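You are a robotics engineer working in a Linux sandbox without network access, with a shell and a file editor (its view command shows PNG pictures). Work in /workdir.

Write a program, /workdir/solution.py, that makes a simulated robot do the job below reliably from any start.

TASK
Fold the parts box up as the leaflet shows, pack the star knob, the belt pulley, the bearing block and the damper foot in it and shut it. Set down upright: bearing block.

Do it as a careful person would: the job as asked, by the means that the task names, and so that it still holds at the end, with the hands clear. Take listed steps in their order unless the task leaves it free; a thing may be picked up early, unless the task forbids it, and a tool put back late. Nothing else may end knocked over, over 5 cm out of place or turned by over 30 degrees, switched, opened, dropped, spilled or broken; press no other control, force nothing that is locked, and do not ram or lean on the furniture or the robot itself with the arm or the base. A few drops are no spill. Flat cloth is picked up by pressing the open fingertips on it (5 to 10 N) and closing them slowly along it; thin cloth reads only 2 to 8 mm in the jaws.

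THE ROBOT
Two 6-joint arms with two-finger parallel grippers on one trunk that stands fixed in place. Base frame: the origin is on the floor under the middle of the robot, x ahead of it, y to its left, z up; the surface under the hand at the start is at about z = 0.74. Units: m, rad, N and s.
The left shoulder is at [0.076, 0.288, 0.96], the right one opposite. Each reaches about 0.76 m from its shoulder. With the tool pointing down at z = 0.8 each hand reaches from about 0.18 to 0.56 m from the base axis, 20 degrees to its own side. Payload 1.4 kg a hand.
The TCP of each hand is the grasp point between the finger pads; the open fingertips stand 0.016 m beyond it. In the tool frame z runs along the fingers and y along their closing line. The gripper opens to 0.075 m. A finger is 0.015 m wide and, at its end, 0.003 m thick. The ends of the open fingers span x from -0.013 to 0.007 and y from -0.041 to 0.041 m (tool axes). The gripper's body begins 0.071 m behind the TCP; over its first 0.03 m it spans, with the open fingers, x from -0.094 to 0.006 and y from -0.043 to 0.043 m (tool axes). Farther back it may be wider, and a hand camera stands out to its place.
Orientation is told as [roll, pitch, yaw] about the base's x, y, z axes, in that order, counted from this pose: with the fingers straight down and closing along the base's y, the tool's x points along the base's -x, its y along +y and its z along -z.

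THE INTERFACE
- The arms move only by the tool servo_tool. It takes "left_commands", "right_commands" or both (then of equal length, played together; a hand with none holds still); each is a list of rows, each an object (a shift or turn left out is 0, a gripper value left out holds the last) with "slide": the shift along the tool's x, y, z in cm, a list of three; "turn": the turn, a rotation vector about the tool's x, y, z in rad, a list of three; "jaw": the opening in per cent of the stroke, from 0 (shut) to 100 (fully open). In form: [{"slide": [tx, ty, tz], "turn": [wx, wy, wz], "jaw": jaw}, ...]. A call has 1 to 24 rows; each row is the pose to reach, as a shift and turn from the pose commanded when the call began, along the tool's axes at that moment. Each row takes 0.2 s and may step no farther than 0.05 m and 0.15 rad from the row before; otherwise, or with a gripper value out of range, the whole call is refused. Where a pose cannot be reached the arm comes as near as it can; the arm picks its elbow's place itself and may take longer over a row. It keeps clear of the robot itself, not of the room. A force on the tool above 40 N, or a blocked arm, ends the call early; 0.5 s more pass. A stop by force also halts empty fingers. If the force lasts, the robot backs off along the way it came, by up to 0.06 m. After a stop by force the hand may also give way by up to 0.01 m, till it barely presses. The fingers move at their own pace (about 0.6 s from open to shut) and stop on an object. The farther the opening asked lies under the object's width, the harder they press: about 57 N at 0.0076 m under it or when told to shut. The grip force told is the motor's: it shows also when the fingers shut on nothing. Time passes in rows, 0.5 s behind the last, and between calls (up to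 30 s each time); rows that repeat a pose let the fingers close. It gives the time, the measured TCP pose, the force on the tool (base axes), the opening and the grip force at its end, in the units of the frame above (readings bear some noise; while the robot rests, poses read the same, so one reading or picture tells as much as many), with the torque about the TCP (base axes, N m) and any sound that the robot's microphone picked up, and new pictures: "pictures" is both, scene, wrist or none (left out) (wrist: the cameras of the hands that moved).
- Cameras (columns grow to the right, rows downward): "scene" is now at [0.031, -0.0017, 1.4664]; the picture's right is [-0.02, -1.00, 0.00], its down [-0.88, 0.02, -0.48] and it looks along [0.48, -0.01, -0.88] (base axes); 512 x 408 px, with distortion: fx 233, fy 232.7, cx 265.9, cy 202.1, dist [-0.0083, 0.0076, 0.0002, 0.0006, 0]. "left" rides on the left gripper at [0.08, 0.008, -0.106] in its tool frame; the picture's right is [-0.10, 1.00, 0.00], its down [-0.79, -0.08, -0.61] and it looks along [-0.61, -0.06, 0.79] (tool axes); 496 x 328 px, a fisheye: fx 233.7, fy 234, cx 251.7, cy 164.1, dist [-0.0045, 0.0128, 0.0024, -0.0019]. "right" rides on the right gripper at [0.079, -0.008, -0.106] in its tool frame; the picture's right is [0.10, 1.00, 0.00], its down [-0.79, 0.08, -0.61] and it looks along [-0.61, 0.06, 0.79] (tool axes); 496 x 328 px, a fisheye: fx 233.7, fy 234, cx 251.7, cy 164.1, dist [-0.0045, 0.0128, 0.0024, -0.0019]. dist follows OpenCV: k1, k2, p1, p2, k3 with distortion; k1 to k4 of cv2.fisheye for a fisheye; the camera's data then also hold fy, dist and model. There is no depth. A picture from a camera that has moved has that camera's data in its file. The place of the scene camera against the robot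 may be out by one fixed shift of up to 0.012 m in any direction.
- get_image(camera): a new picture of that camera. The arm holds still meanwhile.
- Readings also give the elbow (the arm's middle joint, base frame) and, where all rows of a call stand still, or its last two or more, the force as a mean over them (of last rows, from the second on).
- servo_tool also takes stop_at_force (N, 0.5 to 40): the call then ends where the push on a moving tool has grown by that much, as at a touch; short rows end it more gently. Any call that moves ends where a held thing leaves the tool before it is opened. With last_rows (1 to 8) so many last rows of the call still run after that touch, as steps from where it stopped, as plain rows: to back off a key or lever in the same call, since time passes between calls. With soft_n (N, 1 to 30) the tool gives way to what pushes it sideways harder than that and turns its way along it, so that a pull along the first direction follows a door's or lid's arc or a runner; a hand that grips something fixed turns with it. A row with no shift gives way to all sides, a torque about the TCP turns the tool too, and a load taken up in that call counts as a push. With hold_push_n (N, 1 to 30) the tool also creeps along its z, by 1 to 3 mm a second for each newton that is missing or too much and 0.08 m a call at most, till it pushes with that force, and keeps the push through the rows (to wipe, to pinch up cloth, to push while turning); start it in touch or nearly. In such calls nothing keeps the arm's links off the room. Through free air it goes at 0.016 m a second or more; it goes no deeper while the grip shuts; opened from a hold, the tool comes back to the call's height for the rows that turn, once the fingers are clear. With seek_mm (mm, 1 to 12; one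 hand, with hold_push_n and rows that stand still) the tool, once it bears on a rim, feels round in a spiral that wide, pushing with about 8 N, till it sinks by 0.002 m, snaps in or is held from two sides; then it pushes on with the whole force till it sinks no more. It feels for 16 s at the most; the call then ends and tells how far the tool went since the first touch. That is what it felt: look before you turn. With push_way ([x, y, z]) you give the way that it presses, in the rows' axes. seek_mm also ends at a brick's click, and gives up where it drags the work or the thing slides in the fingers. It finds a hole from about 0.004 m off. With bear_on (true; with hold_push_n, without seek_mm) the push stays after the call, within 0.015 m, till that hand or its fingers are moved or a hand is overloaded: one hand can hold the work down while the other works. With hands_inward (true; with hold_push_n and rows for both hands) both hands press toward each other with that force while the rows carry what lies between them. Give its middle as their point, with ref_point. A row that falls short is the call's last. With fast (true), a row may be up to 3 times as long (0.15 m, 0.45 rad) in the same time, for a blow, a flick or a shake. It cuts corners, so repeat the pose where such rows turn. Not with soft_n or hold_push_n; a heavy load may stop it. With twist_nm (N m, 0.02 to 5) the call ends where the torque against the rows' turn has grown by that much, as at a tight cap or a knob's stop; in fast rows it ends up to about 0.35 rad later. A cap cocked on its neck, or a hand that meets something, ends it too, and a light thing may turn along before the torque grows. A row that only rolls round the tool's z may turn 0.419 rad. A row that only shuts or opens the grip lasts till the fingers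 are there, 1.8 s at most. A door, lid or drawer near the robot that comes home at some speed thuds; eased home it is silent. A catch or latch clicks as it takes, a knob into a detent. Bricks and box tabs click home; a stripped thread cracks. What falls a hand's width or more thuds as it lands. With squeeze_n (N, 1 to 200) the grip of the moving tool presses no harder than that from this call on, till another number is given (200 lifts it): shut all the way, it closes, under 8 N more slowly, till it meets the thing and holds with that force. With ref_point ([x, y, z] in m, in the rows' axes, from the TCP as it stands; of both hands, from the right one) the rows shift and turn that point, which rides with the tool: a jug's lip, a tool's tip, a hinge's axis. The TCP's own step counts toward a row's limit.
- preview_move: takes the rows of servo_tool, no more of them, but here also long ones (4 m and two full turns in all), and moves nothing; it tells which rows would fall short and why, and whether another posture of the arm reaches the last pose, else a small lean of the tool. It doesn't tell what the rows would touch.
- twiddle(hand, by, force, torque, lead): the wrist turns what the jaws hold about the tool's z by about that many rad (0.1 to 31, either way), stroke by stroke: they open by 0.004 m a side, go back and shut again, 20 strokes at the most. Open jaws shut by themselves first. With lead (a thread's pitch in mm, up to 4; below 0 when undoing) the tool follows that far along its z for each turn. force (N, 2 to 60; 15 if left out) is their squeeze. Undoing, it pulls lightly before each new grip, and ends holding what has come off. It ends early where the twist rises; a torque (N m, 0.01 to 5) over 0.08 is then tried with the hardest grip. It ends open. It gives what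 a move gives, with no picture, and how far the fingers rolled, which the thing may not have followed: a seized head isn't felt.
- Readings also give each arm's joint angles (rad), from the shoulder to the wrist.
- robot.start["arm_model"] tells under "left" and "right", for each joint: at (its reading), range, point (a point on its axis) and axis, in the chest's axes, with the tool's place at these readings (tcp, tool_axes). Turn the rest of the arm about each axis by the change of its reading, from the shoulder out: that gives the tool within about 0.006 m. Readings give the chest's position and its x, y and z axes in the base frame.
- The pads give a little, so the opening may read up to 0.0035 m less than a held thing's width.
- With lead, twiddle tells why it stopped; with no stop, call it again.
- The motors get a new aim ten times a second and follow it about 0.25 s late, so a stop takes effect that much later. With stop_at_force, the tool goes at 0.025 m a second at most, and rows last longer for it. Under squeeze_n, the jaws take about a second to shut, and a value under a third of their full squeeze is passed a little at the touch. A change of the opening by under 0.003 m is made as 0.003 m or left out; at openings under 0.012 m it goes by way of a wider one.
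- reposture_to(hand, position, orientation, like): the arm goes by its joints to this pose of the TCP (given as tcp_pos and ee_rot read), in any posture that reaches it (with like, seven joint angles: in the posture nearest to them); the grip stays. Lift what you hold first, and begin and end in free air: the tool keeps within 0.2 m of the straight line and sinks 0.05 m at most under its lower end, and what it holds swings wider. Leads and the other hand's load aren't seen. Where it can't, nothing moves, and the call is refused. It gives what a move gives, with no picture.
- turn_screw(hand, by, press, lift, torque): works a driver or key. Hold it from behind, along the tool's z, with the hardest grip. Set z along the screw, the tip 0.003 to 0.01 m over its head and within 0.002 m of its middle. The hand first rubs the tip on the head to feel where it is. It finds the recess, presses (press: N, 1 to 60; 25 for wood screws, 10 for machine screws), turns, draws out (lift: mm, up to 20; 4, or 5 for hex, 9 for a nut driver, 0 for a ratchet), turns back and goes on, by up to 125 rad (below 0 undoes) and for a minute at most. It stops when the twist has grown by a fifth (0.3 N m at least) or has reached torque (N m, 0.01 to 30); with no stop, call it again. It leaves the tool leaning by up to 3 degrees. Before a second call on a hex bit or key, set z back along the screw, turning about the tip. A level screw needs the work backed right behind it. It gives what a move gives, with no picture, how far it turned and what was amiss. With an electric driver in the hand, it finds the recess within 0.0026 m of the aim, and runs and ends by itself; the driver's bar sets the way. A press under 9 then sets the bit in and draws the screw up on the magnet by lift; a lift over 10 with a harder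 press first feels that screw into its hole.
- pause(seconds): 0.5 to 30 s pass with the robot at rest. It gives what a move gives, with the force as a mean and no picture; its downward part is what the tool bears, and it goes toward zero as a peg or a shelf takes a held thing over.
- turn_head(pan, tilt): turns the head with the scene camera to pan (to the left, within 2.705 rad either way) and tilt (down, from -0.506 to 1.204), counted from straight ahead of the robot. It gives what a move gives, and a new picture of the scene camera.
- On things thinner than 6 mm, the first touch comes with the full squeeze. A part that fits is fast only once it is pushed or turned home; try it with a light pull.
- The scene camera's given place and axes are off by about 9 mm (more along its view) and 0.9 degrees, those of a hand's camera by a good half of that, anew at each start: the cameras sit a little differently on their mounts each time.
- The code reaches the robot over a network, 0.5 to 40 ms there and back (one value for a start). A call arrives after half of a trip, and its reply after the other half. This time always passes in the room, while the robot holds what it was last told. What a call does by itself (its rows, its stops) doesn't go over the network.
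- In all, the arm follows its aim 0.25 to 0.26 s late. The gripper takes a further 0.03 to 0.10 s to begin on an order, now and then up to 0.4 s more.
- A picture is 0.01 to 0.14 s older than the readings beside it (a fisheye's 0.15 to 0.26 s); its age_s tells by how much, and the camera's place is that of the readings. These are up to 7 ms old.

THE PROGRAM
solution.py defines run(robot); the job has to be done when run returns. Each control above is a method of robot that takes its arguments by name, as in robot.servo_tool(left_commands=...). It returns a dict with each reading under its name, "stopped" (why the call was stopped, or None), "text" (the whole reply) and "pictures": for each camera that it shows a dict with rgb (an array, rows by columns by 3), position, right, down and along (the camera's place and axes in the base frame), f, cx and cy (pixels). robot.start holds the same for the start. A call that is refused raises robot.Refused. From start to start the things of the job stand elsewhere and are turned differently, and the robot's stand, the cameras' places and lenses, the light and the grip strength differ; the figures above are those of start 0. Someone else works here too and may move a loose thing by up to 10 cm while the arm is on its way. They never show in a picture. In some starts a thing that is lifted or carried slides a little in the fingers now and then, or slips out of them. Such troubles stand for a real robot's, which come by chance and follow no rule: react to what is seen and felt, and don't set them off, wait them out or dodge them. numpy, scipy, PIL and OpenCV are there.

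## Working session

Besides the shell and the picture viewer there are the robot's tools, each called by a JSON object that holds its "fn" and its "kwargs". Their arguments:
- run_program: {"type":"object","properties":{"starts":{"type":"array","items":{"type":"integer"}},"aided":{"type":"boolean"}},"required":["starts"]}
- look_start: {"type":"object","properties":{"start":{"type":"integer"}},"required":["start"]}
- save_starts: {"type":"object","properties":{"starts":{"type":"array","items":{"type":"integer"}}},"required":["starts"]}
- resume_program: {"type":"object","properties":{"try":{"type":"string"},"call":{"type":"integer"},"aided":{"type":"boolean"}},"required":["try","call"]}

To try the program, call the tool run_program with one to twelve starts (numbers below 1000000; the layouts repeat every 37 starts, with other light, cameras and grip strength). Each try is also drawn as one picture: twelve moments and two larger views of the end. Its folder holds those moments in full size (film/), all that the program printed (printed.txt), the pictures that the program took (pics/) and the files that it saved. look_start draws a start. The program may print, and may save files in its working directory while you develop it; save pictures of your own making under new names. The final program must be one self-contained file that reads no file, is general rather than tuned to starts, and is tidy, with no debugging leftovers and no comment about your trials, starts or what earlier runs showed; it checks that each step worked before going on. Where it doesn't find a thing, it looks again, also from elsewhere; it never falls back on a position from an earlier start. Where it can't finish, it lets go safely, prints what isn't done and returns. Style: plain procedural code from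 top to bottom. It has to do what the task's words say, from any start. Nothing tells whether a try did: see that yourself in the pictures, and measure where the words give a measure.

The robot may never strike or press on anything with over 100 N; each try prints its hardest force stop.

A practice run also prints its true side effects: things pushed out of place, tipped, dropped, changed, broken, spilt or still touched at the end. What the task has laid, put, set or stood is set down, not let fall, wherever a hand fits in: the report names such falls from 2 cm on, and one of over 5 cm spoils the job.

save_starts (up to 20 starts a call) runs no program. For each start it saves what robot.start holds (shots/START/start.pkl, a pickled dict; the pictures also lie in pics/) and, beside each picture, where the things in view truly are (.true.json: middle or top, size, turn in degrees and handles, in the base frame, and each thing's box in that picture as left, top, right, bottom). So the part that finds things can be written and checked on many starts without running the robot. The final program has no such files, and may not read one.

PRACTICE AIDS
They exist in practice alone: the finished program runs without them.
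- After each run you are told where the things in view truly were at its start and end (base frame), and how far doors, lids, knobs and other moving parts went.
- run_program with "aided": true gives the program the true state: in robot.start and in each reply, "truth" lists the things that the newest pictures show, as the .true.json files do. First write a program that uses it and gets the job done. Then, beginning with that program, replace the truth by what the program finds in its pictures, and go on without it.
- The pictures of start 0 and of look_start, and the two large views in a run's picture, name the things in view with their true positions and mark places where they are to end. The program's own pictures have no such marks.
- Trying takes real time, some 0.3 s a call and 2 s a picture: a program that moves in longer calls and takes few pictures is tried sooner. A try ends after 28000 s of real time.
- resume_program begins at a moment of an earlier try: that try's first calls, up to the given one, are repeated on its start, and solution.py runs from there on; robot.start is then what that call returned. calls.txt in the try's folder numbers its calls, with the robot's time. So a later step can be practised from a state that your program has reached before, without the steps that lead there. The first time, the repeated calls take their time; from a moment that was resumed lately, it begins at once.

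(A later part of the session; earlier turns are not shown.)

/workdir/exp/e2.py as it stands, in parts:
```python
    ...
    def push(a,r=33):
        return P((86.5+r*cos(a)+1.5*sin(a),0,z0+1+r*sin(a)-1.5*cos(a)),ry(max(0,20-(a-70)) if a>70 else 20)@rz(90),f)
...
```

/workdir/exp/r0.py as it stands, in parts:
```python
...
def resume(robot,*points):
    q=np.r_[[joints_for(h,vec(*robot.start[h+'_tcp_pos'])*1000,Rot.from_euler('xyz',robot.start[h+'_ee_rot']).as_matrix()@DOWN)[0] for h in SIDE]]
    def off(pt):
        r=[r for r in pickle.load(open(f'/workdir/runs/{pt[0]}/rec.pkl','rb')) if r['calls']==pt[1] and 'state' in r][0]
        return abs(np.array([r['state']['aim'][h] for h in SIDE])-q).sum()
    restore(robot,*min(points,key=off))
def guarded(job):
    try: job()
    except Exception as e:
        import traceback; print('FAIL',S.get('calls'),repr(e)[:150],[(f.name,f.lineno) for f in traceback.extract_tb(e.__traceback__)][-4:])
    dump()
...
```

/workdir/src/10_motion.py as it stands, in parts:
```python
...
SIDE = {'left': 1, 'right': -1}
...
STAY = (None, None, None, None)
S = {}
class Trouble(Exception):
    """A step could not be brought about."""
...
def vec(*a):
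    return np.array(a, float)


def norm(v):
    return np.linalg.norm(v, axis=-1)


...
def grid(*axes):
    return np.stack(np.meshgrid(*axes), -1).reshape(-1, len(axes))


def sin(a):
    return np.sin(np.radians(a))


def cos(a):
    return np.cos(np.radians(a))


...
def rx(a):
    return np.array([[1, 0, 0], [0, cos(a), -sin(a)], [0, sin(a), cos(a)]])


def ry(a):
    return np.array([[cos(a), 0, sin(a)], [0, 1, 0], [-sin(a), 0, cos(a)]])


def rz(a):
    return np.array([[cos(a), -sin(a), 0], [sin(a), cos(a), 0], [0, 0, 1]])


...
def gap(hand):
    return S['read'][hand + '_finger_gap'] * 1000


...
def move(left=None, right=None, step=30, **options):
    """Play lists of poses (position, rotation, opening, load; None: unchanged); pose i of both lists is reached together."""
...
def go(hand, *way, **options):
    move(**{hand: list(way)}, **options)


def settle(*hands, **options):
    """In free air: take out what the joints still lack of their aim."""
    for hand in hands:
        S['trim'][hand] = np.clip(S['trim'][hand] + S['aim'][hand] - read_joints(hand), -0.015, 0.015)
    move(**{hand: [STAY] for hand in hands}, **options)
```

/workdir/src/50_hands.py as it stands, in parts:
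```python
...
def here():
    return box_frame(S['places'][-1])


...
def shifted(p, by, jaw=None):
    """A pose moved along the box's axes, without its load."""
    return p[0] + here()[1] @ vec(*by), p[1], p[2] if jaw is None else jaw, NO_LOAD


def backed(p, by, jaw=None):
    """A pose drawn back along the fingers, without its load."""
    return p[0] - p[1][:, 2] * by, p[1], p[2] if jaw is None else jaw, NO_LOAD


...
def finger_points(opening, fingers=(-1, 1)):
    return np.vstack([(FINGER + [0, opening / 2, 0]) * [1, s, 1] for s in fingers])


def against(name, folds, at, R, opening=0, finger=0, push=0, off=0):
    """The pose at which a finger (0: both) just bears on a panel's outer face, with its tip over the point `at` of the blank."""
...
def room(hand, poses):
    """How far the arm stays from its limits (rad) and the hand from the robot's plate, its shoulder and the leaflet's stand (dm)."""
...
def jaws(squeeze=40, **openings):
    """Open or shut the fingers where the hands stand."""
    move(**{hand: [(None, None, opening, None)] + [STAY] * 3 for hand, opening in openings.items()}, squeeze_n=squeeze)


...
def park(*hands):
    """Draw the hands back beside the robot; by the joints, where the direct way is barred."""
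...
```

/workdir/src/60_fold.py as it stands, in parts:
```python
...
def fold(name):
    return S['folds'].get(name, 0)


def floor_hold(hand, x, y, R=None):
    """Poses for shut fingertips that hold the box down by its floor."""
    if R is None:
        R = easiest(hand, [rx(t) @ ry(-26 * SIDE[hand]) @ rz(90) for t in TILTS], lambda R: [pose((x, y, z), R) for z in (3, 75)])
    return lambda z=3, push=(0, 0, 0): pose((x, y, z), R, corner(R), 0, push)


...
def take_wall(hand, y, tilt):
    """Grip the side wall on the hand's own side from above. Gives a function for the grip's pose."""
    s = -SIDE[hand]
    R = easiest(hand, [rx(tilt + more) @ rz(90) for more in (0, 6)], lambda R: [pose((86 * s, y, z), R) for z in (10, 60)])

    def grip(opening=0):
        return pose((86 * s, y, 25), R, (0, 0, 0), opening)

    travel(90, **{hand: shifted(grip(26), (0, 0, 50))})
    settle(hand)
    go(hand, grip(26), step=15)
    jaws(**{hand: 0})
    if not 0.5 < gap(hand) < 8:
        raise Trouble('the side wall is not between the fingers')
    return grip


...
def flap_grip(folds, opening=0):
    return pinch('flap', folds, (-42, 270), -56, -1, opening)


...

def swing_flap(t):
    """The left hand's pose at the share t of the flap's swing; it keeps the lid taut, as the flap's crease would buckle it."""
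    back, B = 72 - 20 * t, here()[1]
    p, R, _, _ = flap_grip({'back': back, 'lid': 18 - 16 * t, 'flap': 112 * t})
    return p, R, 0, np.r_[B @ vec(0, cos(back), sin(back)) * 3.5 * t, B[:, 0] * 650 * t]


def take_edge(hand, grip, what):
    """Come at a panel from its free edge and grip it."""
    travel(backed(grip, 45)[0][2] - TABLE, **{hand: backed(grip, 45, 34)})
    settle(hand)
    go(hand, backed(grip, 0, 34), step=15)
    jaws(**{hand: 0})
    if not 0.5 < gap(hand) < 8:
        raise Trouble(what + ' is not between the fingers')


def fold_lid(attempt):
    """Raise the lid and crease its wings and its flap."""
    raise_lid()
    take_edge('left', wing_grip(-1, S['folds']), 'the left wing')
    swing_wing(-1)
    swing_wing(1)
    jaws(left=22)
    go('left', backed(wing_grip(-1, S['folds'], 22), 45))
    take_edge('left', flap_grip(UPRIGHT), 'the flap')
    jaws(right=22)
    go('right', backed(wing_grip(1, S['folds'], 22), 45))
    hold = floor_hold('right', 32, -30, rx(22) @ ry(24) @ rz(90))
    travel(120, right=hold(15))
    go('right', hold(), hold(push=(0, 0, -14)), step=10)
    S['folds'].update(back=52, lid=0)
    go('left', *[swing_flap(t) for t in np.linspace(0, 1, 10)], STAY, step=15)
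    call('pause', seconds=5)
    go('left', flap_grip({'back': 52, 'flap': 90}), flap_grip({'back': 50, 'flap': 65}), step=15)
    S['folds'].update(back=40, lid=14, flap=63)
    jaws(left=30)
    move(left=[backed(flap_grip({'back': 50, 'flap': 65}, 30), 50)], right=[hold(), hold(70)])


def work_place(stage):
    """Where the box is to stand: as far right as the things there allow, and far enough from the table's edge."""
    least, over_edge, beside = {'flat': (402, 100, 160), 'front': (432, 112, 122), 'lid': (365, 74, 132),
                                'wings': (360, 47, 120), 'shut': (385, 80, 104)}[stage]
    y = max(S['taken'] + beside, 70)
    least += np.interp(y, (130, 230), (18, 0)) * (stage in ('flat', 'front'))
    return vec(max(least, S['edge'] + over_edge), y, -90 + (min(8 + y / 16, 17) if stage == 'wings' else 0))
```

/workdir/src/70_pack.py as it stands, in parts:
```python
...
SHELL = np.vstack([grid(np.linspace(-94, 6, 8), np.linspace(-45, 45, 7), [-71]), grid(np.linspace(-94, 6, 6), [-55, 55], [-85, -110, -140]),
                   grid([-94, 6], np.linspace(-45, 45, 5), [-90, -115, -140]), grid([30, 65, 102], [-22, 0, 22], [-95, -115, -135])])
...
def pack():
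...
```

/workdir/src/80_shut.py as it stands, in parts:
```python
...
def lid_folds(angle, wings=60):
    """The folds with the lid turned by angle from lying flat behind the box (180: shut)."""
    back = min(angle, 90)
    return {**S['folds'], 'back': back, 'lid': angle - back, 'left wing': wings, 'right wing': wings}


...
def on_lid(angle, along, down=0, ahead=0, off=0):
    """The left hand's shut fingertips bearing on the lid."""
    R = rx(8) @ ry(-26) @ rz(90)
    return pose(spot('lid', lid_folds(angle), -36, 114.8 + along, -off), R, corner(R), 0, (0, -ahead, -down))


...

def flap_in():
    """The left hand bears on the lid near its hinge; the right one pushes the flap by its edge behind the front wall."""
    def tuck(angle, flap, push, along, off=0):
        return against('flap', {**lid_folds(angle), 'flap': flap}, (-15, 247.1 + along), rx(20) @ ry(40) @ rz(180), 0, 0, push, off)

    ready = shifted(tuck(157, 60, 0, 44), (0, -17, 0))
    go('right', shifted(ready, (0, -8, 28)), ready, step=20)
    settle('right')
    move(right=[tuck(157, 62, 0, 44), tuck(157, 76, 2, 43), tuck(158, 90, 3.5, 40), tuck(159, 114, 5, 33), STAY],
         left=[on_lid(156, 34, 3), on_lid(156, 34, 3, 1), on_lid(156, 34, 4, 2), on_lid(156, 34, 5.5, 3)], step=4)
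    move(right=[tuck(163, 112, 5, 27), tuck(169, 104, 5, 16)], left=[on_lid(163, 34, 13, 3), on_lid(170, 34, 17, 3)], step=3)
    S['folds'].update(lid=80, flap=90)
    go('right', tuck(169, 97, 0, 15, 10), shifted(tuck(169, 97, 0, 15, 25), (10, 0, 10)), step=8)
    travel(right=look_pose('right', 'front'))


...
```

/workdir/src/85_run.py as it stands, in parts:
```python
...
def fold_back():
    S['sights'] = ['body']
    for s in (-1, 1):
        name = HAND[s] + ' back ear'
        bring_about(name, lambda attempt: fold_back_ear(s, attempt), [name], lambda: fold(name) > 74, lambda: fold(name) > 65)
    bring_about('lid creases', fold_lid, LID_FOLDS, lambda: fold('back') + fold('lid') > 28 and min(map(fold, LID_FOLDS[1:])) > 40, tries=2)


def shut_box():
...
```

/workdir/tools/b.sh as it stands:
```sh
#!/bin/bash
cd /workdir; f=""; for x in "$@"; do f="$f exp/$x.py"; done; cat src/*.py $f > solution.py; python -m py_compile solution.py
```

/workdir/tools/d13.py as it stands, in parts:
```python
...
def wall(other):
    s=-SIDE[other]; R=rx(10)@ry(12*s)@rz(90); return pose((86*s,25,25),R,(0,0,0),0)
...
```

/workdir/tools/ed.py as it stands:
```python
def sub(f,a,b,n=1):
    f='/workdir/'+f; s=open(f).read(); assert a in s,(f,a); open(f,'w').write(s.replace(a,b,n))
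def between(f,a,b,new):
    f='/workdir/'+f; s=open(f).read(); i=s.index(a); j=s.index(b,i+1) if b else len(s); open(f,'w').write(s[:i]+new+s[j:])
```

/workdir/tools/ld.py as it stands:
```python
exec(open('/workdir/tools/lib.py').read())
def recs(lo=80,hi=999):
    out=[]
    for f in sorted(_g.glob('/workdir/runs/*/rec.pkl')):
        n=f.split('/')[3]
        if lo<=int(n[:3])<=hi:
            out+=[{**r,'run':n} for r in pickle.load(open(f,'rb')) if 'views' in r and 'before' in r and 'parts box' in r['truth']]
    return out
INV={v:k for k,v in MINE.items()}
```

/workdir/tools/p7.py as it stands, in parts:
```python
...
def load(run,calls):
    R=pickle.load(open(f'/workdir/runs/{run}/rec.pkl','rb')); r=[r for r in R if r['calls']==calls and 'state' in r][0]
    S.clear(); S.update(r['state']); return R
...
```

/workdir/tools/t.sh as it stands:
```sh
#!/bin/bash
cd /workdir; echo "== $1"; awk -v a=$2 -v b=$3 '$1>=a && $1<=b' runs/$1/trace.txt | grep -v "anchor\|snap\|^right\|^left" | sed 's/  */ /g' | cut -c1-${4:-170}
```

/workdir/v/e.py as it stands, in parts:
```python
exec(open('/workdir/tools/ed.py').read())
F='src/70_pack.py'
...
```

```bash
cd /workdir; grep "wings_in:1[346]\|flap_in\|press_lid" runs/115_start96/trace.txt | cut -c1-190
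```

```text
374 wings_in:13 L[-75,-10,76] e2,-1,1 F0,1,1 g42 R[70,-39,85] e1,1,-2 F1,-1,1 g59 LID63 LW88 RW87 box d-1,1,2   
375 wings_in:14 L[-64,9,97] e1,-1,-1 F-1,2,0 g31  box d-1,1,2   
376 wings_in:14 L[-36,56,81] e0,-1,0 F-1,-4,-1 g0 BW91 box d-1,1,2   
377 wings_in:14 L[-36,47,61] e0,-2,-0 F-2,1,6 g0 LID67 box d-1,1,2   
378 wings_in:16 R[100,-64,113] e0,1,1 F-1,2,-0 g30  box d-1,1,2   
379 wings_in:16 R[110,-89,115] e0,1,1 F-2,3,-0 g0  box d-1,1,2   
380 flap_in:6 R[54,-97,105] e-1,1,1 F3,-2,1 g0  box d-1,1,2   
381 flap_in:6 R[-3,-106,96] e-1,0,0 F1,-2,0 g0  box d-1,1,2   
382 flap_in:6 R[-15,-99,66] e0,1,-1 F3,-2,1 g0  box d-1,1,2   
383 settle<flap_in:7 R[-15,-99,66] e-1,1,-0 F1,-1,-0 g0  box d-1,1,2   
384 flap_in:8 L[-36,47,61] e0,-2,-0 F-1,1,5 g0 R[-15,-82,65] e0,0,1 F2,-2,0 g0  box d-1,1,2   
385 flap_in:8 L[-36,47,61] e1,-1,-1 F-1,-1,4 g0 R[-15,-66,58] e4,0,-3 F3,-5,-0 g0 FL79 box d1,3,3   
386 flap_in:8 L[-36,47,61] e0,-1,-1 F-3,5,10 g0 R[-15,-57,59] e4,-1,-3 F3,-6,-2 g0 BW89 FL90 box d1,4,4   
387 flap_in:10 L[-36,44,53] e0,-1,1 F-6,3,28 g0 R[-15,-63,54] e4,3,-2 F2,-3,4 g0 LID69 FL88 box d1,4,4   
388 flap_in:12 R[-5,-90,67] e0,0,-0 F-2,2,-2 g0 BW91 LID86 FL29 box d2,3,5   
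389 travel<flap_in:13 R[10,-89,84] e-1,0,1 F-1,1,-1 g75  box d2,3,4   
390 travel<flap_in:13 R[34,-87,112] e-1,0,2 F-3,2,0 g75  box d2,3,4   
391 travel<flap_in:13 R[58,-87,140] e0,0,1 F2,-3,-1 g75  box d2,3,4   
392 travel<flap_in:13 R[68,-86,151] e-1,1,2 F1,-2,-1 g75  box d2,3,4   
393 press_lid:1 L[-36,32,65] e0,-1,-0 F0,3,0 g0 FL41 box d1,2,5   
394 press_lid:1 L[-36,-3,76] e1,-2,1 F0,3,-1 g0  box d1,2,5   
395 press_lid:1 L[-36,-21,64] e-1,-2,-2 F0,1,1 g0  box d1,2,5   
396 press_lid:1 L[-36,-22,59] e-2,-2,-2 F-1,0,1 g0  box d1,2,5   
397 press_lid:4 L[-36,-22,47] e-2,-3,1 F-4,-1,14 g0 LID89 FL2 box d1,2,5   
398 press_lid:5  box d1,2,5   
399 press_lid:6 L[-36,-16,91] e1,-1,0 F0,0,-2 g0 BW89 FL17 box d1,2,5   
400 press_lid:6 L[-36,-13,109] e0,-1,1 F-1,1,-1 g0  box d1,2,5   
```

```bash
cd /workdir; python - <<'E'
exec(open('/workdir/tools/ed.py').read())
between('src/80_shut.py','def flap_in():',"    S['folds'].update(lid=80, flap=90)",'''def flap_in():
    """The left hand bears on the lid near its hinge while the right one pushes the flap behind the front wall."""
    def tuck(angle, flap, push=0, along=27, off=0):
        return against('flap', {**lid_folds(angle), 'flap': flap}, (-15, 247.1 + along), rx(20) @ ry(40) @ rz(180), 0, 0, push, off)

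    ready = tuck(157, min(fold('flap'), 62) - 8, off=6)
    go('right', shifted(ready, (0, -12, 20)), ready, step=20)
    settle('right')
    move(right=[tuck(157, 64), tuck(157, 76, 2), tuck(158, 90, 3.5), tuck(159, 114, 5, 28), STAY],
         left=[on_lid(156, 34, 3), on_lid(156, 34, 3, 1), on_lid(156, 34, 4, 2), on_lid(156, 34, 5.5, 3)], step=4)
    move(right=[tuck(163, 112, 5, 25), tuck(169, 104, 5, 16)], left=[on_lid(163, 34, 13, 3), on_lid(170, 34, 17, 3)], step=3)
''')
f='src/60_fold.py'
sub(f,"""    back, B = 72 - 20 * t, here()[1]
    p, R, _, _ = flap_grip({'back': back, 'lid': 18 - 16 * t, 'flap': 112 * t})
    return p, R, 0, np.r_[B @ vec(0, cos(back), sin(back)) * 3.5 * t, B[:, 0] * 650 * t]""",
"""    B, slope = here()[1], 86 - 41 * t
    p, R, _, _ = flap_grip({'back': 72 - 36 * t, 'lid': 18 - 6 * t, 'flap': 118 * t})
    return p, R, 0, np.r_[B @ vec(0, cos(slope), sin(slope)) * 3.5 * t, B[:, 0] * 650 * t]""")
sub(f,"""    S['folds'].update(back=52, lid=0)
""","""    S['folds'].update(back=36, lid=12)
""")
sub(f,"""    go('left', flap_grip({'back': 52, 'flap': 90}), flap_grip({'back': 50, 'flap': 65}), step=15)
    S['folds'].update(back=40, lid=14, flap=63)
    jaws(left=30)
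    move(left=[backed(flap_grip({'back': 50, 'flap': 65}, 30), 50)], right=[hold(), hold(70)])""",
"""    S['folds'].update(back=38, lid=12, flap=68)
    go('left', flap_grip({**S['folds'], 'flap': 92}), flap_grip(S['folds']), step=15)
    jaws(left=30)
    move(left=[backed(flap_grip(S['folds'], 30), 50)], right=[hold(), hold(70)])""")
E
cat > tools/q4.py <<'E'
exec(open('/workdir/tools/p7.py').read().split("if __name__")[0])
load('112_start96',196)
def hull(p,op=0): return p[0]+np.vstack([SHELL,finger_points(op)[::7],grid([-30,0,40],[-35,35],[-170,-220])])@p[1].T
for taken,edge in ((-126,186),(-126,300),(0,186),(0,280),(60,186),(60,300),(100,200)):
    S['taken'],S['edge']=taken,edge; S['places'].append(work_place('wings')); o=[]
    hold=floor_hold('right',32,-30,rx(22)@ry(24)@rz(90))()
    for fo in ({'back':52,'lid':2,'flap':112},{'back':36,'lid':12,'flap':118},{'back':30,'lid':12,'flap':124},{'back':50,'flap':65},{'back':38,'lid':12,'flap':68}):
        p=flap_grip(fo); a=hull(p); b=hull(hold)
        o.append((round(100*room('left',[p,backed(p,50*(fo['flap']<70))])),round(a[:,2].min()-740),round(norm(a[:,None]-b).min())))
    print(S['places'][-1].astype(int),*o)
E
python tools/q4.py
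```

```text
[360  70 -77] (23, 111, 31) (20, 94, 44) (18, 80, 51) (95, 142, 105) (96, 135, 100)
[360  70 -77] (23, 111, 31) (20, 94, 44) (18, 80, 51) (95, 142, 105) (96, 135, 100)
[360 120 -74] (17, 111, 31) (14, 94, 44) (12, 80, 51) (90, 142, 105) (89, 135, 100)
[360 120 -74] (17, 111, 31) (14, 94, 44) (12, 80, 51) (90, 142, 105) (89, 135, 100)
[360 180 -73] (13, 111, 31) (10, 94, 44) (8, 80, 51) (76, 142, 105) (76, 135, 100)
[360 180 -73] (13, 111, 31) (10, 94, 44) (8, 80, 51) (76, 142, 105) (76, 135, 100)
[360 220 -73] (14, 111, 31) (12, 94, 44) (10, 80, 51) (56, 142, 105) (51, 135, 100)
```

```bash
cd /workdir; sed -i "s/'back': 72 - 36 \* t, 'lid': 18 - 6 \* t, 'flap': 118 \* t/'back': 72 - 39 * t, 'lid': 18 - 6 * t, 'flap': 118 * t/; s/B, slope = here()\[1\], 86 - 41 \* t/B, slope = here()[1], 86 - 44 * t/; s/S\['folds'\].update(back=36, lid=12)/S['folds'].update(back=33, lid=12)/" src/60_fold.py; sed -i "s/{'back':30,'lid':12,'flap':124}/{'back':33,'lid':12,'flap':118}/" tools/q4.py; python tools/q4.py | cut -c1-70
cat > exp/s6.py <<'E'
def run(robot):
    def job():
        resume(robot,('112_start96',196),('112_start86',189)); S['folds']['right back ear']=85; fold_back(); pack(); shut_box(); park(*SIDE)
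    guarded(job)
E
tools/b.sh r0 s6
```

```text
[360  70 -77] (23, 111, 31) (20, 94, 44) (29, 92, 46) (95, 142, 105) (
[360  70 -77] (23, 111, 31) (20, 94, 44) (29, 92, 46) (95, 142, 105) (
[360 120 -74] (17, 111, 31) (14, 94, 44) (23, 92, 46) (90, 142, 105) (
[360 120 -74] (17, 111, 31) (14, 94, 44) (23, 92, 46) (90, 142, 105) (
[360 180 -73] (13, 111, 31) (10, 94, 44) (20, 92, 46) (76, 142, 105) (
[360 180 -73] (13, 111, 31) (10, 94, 44) (20, 92, 46) (76, 142, 105) (
[360 220 -73] (14, 111, 31) (12, 94, 44) (22, 92, 46) (56, 142, 105) (
```

{"fn": "resume_program", "kwargs": {"try": "112_start96", "call": 196, "aided": true}}

```text
start 96: the program ran to its end; ended at 1029 s after 241 calls; force stops 0; side effects: none; picture: runs/116_start96/film.png
truly, at the start (base frame, m): parts box middle [0.263, 0.244, 0.741], turned -93.0 degrees; star knob middle [0.23, 0.017, 0.756], turned -92.0 degrees; parts box inside top [0.265, 0.244, 0.743], turned -93.0 degrees; belt pulley middle [0.228, -0.055, 0.755], turned -92.0 degrees; bearing block middle [0.328, 0.014, 0.758], turned -2.0 degrees; damper foot middle [0.326, -0.058, 0.756], turned -92.0 degrees; order tray middle [0.279, -0.021, 0.747], turned -92.0 degrees; parts box right side middle [0.257, 0.136, 0.741], turned to 0.0 degrees (shut 90.0, open 0.0); parts box right back ear middle [0.349, 0.13, 0.741], turned to 0.0 degrees (shut 90.0, open 0.0); parts box back wall middle [0.356, 0.238, 0.741], turned to -0.0 degrees (shut 90.0, open 0.0); parts box right front ear middle [0.161, 0.142, 0.741], turned to -0.0 degrees (shut 90.0, open 0.0); parts box left back ear middle [0.362, 0.346, 0.741], turned to 0.0 degrees (shut 90.0, open 0.0); parts box lid middle [0.444, 0.233,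 0.741], turned to -0.0 degrees (shut 90.0, open 0.0); parts box left side middle [0.27, 0.352, 0.741], turned to 0.0 degrees (shut 90.0, open 0.0); blue t-shirt middle [0.338, -0.299, 0.777], its own corners (two of the hem, then the upper outer ends) [[0.314, -0.328, 0.745], [0.325, -0.269, 0.745], [0.308, -0.21, 0.745], [0.384, -0.345, 0.745]], the middle of its top edge [0.352, -0.272, 0.804], 19% lying open; parts box front wall middle [0.17, 0.249, 0.741], turned to -0.0 degrees (shut 90.0, open 0.0)
truly, at the end (base frame, m): parts box middle [0.393, 0.166, 0.741], turned -86.0 degrees; star knob middle [0.374, 0.124, 0.755], turned -72.0 degrees; parts box inside top [0.394, 0.166, 0.743], turned -86.0 degrees; belt pulley middle [0.418, 0.212, 0.754], turned 167.0 degrees; bearing block middle [0.421, 0.126, 0.757], turned 94.0 degrees; damper foot middle [0.362, 0.204, 0.755], turned 17.0 degrees; parts box wall top middle [0.324, 0.161, 0.785], turned to 86.9 degrees (shut 90.0, open 0.0); parts box front wall middle [0.321, 0.161, 0.763], turned to 89.3 degrees (shut 90.0, open 0.0); parts box left side middle [0.387, 0.252, 0.763], turned to 90.7 degrees (shut 90.0, open 0.0); parts box right side middle [0.398, 0.08, 0.763], turned to 89.4 degrees (shut 90.0, open 0.0); order tray middle [0.279, -0.021, 0.747], turned -92.0 degrees; parts box left back ear middle [0.457, 0.232, 0.763], turned to 88.9 degrees (shut 90.0, open 0.0); parts box right back ear middle [0.467, 0.109, 0.763], turned to 84.9 degrees (shut 90.0, open 0.0); parts box back wall middle [0.485, 0.172, 0.748], turned to 17.2 degrees (shut 90.0, open 0.0); parts box left lid wing middle [0.54, 0.266, 0.812], turned to 61.0 degrees (shut 90.0, open 0.0); parts box right lid wing middle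 [0.551, 0.087, 0.812], turned to 63.5 degrees (shut 90.0, open 0.0)
truly, parts that move: parts box right side turns from 90 (shut) to 0 (open) degrees: 0 at the start, 0 to 145.8 on the way, 89.4 at the end; parts box right back ear turns from 90 (shut) to 0 (open) degrees: 0 at the start, -27.2 to 144.9 on the way, 84.9 at the end; parts box back wall turns from 90 (shut) to 0 (open) degrees: -0 at the start, -0.9 to 78.1 on the way, 17.2 at the end; parts box right front ear turns from 90 (shut) to 0 (open) degrees: -0 at the start, -27.2 to 147.6 on the way, 89.5 at the end; parts box left back ear turns from 90 (shut) to 0 (open) degrees: 0 at the start, -27.9 to 152.2 on the way, 88.9 at the end; parts box lid turns from 90 (shut) to 0 (open) degrees: -0 at the start, -0.1 to 62.2 on the way, 26.2 at the end; parts box left side turns from 90 (shut) to 0 (open) degrees: 0 at the start, 0 to 146.1 on the way, 90.7 at the end; parts box front wall turns from 90 (shut) to 0 (open) degrees: -0 at the start, -0 to 90.9 on the way, 89.3 at the end
243:BW20 LID24 LW61 RW60 FL60 d[ 9  5 -1]; 269:bel l-20 [-2  1] ; 291:dam l28 [ 1 -4] ; 310:sta l-20 [-1  2] ; 332:bea l12 [ 1 -2] ; 334:; 344:; 375:BW14 LID29; 406:; 437:; FAIL 437 Trouble('shut lid did not come about') [('job', 2213), ('shut_box', 2086), ('bring_about', 2174), ('bring_about', 2042)]
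```

```bash
cd /workdir; tools/t.sh 116_start96 234 241 | cut -c1-170; tools/t.sh 116_start96 344 356 | cut -c1-190; python - <<'E'
exec(open('/workdir/tools/p7.py').read().split("if __name__")[0])
R=load('116_start96',344); print({k:round(v) for k,v in S['folds'].items()})
E
```

```text
== 116_start96
234 fold_lid:13 R[32,-24,5] e-1,-2,-2 F2,0,16 g0 BW76 box d0,-9,1 t1 
235 fold_lid:15 L[-33,192,121] e9,-3,3 F1,-9,6 g3 RBE85 BW0 LID62 FL97 box d0,12,-4 
236 fold_lid:16 BW6 LID56 FL101 box d0,12,-4 
237 fold_lid:18 L[-33,186,138] e2,1,1 F-1,-4,0 g2 BW23 LID38 FL58 box d-3,11,-2 
238 jaws<fold_lid:19 L[-33,186,138] e2,1,1 F0,-2,0 g30 LID32 box d-3,11,-2 
239 fold_lid:20 L[-61,167,175] e1,0,1 F0,2,1 g30 R[32,-24,72] e0,1,-0 F1,0,-2 g0 LID29 box d-2,9,-2 
240 travel<views_from:4 L[-58,113,186] e1,1,-0 F0,-4,-1 g74 R[88,72,147] e0,0,0 F0,-2,0 g75 BW17 box d-2,9,-2 
== 116_start96
345 travel<stand_lid:15 L[-59,-68,71] e1,0,-0 F0,-1,1 g27 R[116,182,20] e0,1,2 F-1,2,-2 g0 
346 settle<stand_lid:16 L[-59,-68,71] e0,0,-1 F1,-1,1 g27 
347 stand_lid:17 L[-37,-68,32] e0,0,-1 F-1,-2,0 g27 
348 jaws<stand_lid:18 L[-37,-68,32] e-1,0,-1 F0,1,-0 g9 
349 stand_lid:21 L[-37,-68,32] e-1,-1,-2 F1,-2,1 g9 R[66,182,20] e0,-1,1 F3,-5,1 g0 
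350 settle<stand_lid:22 R[66,182,20] e1,0,-0 F1,-1,2 g0 
351 stand_lid:25 R[75,35,138] e0,-1,-2 F-2,5,0 g60 RBE87 IW90 LID56 box d-2,0,1 
352 stand_lid:26 R[75,10,145] e4,-2,-8 F-1,3,-0 g60 RBE85 BW14 LID26 box d-2,0,1 
353 jaws<stand_lid:27 L[-37,-68,32] e-1,-2,-3 F0,-1,1 g26 box d-2,0,1 
354 stand_lid:28 L[-160,-75,80] e0,1,-0 F2,-3,1 g0 box d-2,0,1 
355 wings_in:8 L[-77,26,121] e0,0,-1 F-1,3,-0 g49 R[73,1,138] e4,0,-7 F-1,3,0 g60 box d-2,0,1 
356 settle<wings_in:9 L[-77,26,121] e-1,2,1 F0,0,0 g49 box d-2,0,1 
{'right side': 89, 'right back ear': 86, 'right front ear': 90, 'left side': 91, 'left back ear': 90, 'left front ear': 90, 'front': 90, 'inner': 90, 'rim': 90, 'back': 18, 'lid': 28, 'left wing': 61, 'right wing': 61, 'flap': 58}
```

```bash
cd /workdir; python - <<'E'
exec(open('/workdir/tools/ed.py').read())
f='src/60_fold.py'
between(f,"def swing_flap(t):","def take_edge(",'''def swing_flap(t):
    """The left hand's pose at the share t of the flap's swing; it keeps the lid taut, as the flap's crease would buckle it."""
    B, slope = here()[1], 86 - 35 * t
    p, R, _, _ = flap_grip({'back': 72 - 23 * t, 'lid': 18 - 16 * t, 'flap': 114 * t})
    return p, R, 0, np.r_[B @ vec(0, cos(slope), sin(slope)) * 1.5 * t, B[:, 0] * 600 * t]


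''')
sub(f,"(-42, 270), -56","(-44, 276), -56")
sub(f,"S['folds'].update(back=33, lid=12)","S['folds'].update(back=49, lid=2)")
sub(f,"S['folds'].update(back=38, lid=12, flap=68)","S['folds'].update(back=46, lid=5, flap=66)")
sub(f,"""    jaws(**{hand: 0})
    if not 0.5 < gap(hand) < 8:
        raise Trouble(what""","""    jaws(50, **{hand: 0})
    if not 0.5 < gap(hand) < 8:
        raise Trouble(what""")
E
sed -i "s/{'back':33,'lid':12,'flap':118}/{'back':49,'lid':2,'flap':114}/" tools/q4.py; python tools/q4.py | cut -c1-70
cat > exp/s6.py <<'E'
def run(robot):
    def job():
        resume(robot,('112_start96',196),('112_start86',189)); S['folds']['right back ear']=85; fold_back()
    guarded(job)
E
tools/b.sh r0 s6
```

```text
[360  70 -77] (22, 112, 31) (19, 95, 41) (25, 109, 34) (95, 147, 107) 
[360  70 -77] (22, 112, 31) (19, 95, 41) (25, 109, 34) (95, 147, 107) 
[360 120 -74] (16, 112, 31) (12, 95, 41) (18, 109, 34) (90, 147, 107) 
[360 120 -74] (16, 112, 31) (12, 95, 41) (18, 109, 34) (90, 147, 107) 
[360 180 -73] (12, 112, 31) (9, 95, 41) (15, 109, 34) (76, 147, 107) (
[360 180 -73] (12, 112, 31) (9, 95, 41) (15, 109, 34) (76, 147, 107) (
[360 220 -73] (13, 112, 31) (10, 95, 41) (16, 109, 34) (59, 147, 107) 
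```

{"fn": "resume_program", "kwargs": {"try": "112_start96", "call": 196, "aided": true}}

```text
start 96: the program ran to its end; ended at 620 s after 47 calls; force stops 0; side effects: none; picture: runs/117_start96/film.png
truly, at the start (base frame, m): parts box middle [0.263, 0.244, 0.741], turned -93.0 degrees; star knob middle [0.23, 0.017, 0.756], turned -92.0 degrees; parts box inside top [0.265, 0.244, 0.743], turned -93.0 degrees; belt pulley middle [0.228, -0.055, 0.755], turned -92.0 degrees; bearing block middle [0.328, 0.014, 0.758], turned -2.0 degrees; damper foot middle [0.326, -0.058, 0.756], turned -92.0 degrees; order tray middle [0.279, -0.021, 0.747], turned -92.0 degrees; parts box right side middle [0.257, 0.136, 0.741], turned to 0.0 degrees (shut 90.0, open 0.0); parts box right back ear middle [0.349, 0.13, 0.741], turned to 0.0 degrees (shut 90.0, open 0.0); parts box back wall middle [0.356, 0.238, 0.741], turned to -0.0 degrees (shut 90.0, open 0.0); parts box right front ear middle [0.161, 0.142, 0.741], turned to -0.0 degrees (shut 90.0, open 0.0); parts box left back ear middle [0.362, 0.346, 0.741], turned to 0.0 degrees (shut 90.0, open 0.0); parts box lid middle [0.444, 0.233, 0.741], turned to -0.0 degrees (shut 90.0, open 0.0); parts box left side middle [0.27, 0.352, 0.741], turned to 0.0 degrees (shut 90.0, open 0.0); blue t-shirt middle [0.338, -0.299, 0.777], its own corners (two of the hem, then the upper outer ends) [[0.314, -0.328, 0.745], [0.325, -0.269, 0.745], [0.308, -0.21, 0.745], [0.384, -0.345, 0.745]], the middle of its top edge [0.352, -0.272, 0.804], 19% lying open; parts box front wall middle [0.17, 0.249, 0.741], turned to -0.0 degrees (shut 90.0, open 0.0)
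truly, at the end (base frame, m): parts box middle [0.357, 0.175, 0.741], turned -73.0 degrees; star knob middle [0.23, 0.017, 0.756], turned -92.0 degrees; parts box inside top [0.358, 0.176, 0.743], turned -73.0 degrees; belt pulley middle [0.228, -0.055, 0.755], turned -92.0 degrees; bearing block middle [0.328, 0.014, 0.758], turned -2.0 degrees; damper foot middle [0.326, -0.058, 0.756], turned -92.0 degrees; parts box right side middle [0.383, 0.093, 0.763], turned to 89.4 degrees (shut 90.0, open 0.0); parts box wall top middle [0.291, 0.155, 0.784], turned to 90.8 degrees (shut 90.0, open 0.0); parts box left side middle [0.331, 0.257, 0.763], turned to 91.8 degrees (shut 90.0, open 0.0); parts box inner wall middle [0.295, 0.156, 0.763], turned to 88.2 degrees (shut 90.0, open 0.0); parts box front wall middle [0.288, 0.154, 0.763], turned to 89.3 degrees (shut 90.0, open 0.0); parts box left back ear middle [0.404, 0.254, 0.762], turned to 89.1 degrees (shut 90.0, open 0.0); parts box right back ear middle [0.442, 0.137, 0.763], turned to 84.9 degrees (shut 90.0, open 0.0); parts box left lid wing middle [0.472, 0.306, 0.824], turned to 60.3 degrees (shut 90.0, open 0.0); parts box right lid wing middle [0.525, 0.135, 0.824], turned to 62.6 degrees (shut 90.0, open 0.0); order tray middle [0.279, -0.021, 0.747], turned -92.0 degrees
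truly, parts that move: parts box right side turns from 90 (shut) to 0 (open) degrees: 0 at the start, 0 to 89.4 on the way, 89.4 at the end; parts box right back ear turns from 90 (shut) to 0 (open) degrees: 0 at the start, 0 to 88.6 on the way, 84.9 at the end; parts box back wall turns from 90 (shut) to 0 (open) degrees: -0 at the start, -0.8 to 77.4 on the way, 37.9 at the end; parts box right front ear turns from 90 (shut) to 0 (open) degrees: -0 at the start, -0 to -0 on the way, -0 at the end; parts box left back ear turns from 90 (shut) to 0 (open) degrees: 0 at the start, 0 to 89.3 on the way, 89.1 at the end; parts box lid turns from 90 (shut) to 0 (open) degrees: -0 at the start, -0 to 14.8 on the way, 3 at the end; parts box left side turns from 90 (shut) to 0 (open) degrees: 0 at the start, 0 to 91.8 on the way, 91.8 at the end; parts box front wall turns from 90 (shut) to 0 (open) degrees: -0 at the start, -0 to 89.3 on the way, 89.3 at the end
243:BW37 LW60 RW63 FL64;
```

```bash
cd /workdir; tools/t.sh 117_start96 227 241 | cut -c1-170
```

```text
== 117_start96
227 travel<take_edge:2 L[-60,85,228] e-1,0,-0 F1,-3,-1 g34 box d2,2,2 t1 
228 settle<take_edge:3 L[-60,85,228] e0,0,-0 F1,0,0 g34 box d2,2,2 t1 
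229 take_edge:4 L[-35,85,191] e1,-1,-0 F-1,0,1 g34 box d2,2,2 t1 
230 jaws<take_edge:5 L[-35,85,191] e1,0,-1 F0,2,1 g2 box d2,2,1 t1 
231 jaws<fold_lid:9 R[86,78,122] e0,0,-1 F0,2,-1 g22 BW74 LID11 FL4 box d2,-10,1 t2 
232 fold_lid:10 R[105,40,138] e0,2,-0 F-1,1,-2 g22 box d2,-10,1 t2 
233 travel<fold_lid:12 R[32,-24,17] e1,0,-0 F3,-3,1 g0 box d1,-10,1 t1 
234 fold_lid:13 R[32,-24,5] e-1,-1,-3 F3,-3,15 g0 BW76 box d0,-9,1 t1 
235 fold_lid:15 L[-35,168,141] e-1,-1,1 F-1,-3,1 g2 RBE86 BW45 LID6 FL113 box d0,-8,0 
236 fold_lid:16 box d0,-8,0 
237 fold_lid:18 L[-35,178,149] e0,-3,-2 F-1,-4,-1 g2 FL65 box d0,-7,0 
238 jaws<fold_lid:19 L[-35,178,149] e1,-1,0 F0,-3,-0 g30 BW38 LID3 box d0,-7,0 
239 fold_lid:20 L[-63,159,186] e1,0,0 F0,1,-0 g30 R[32,-24,72] e-2,0,1 F-2,4,-1 g0 box d0,-7,0 
240 travel<views_from:4 L[-58,113,186] e0,0,0 F-1,-3,-1 g75 R[88,72,147] e0,0,-0 F1,-2,0 g75 box d0,-7,0 
```

```bash
cd /workdir
tools/b.sh r0 r1
```

```text
(no output)
```

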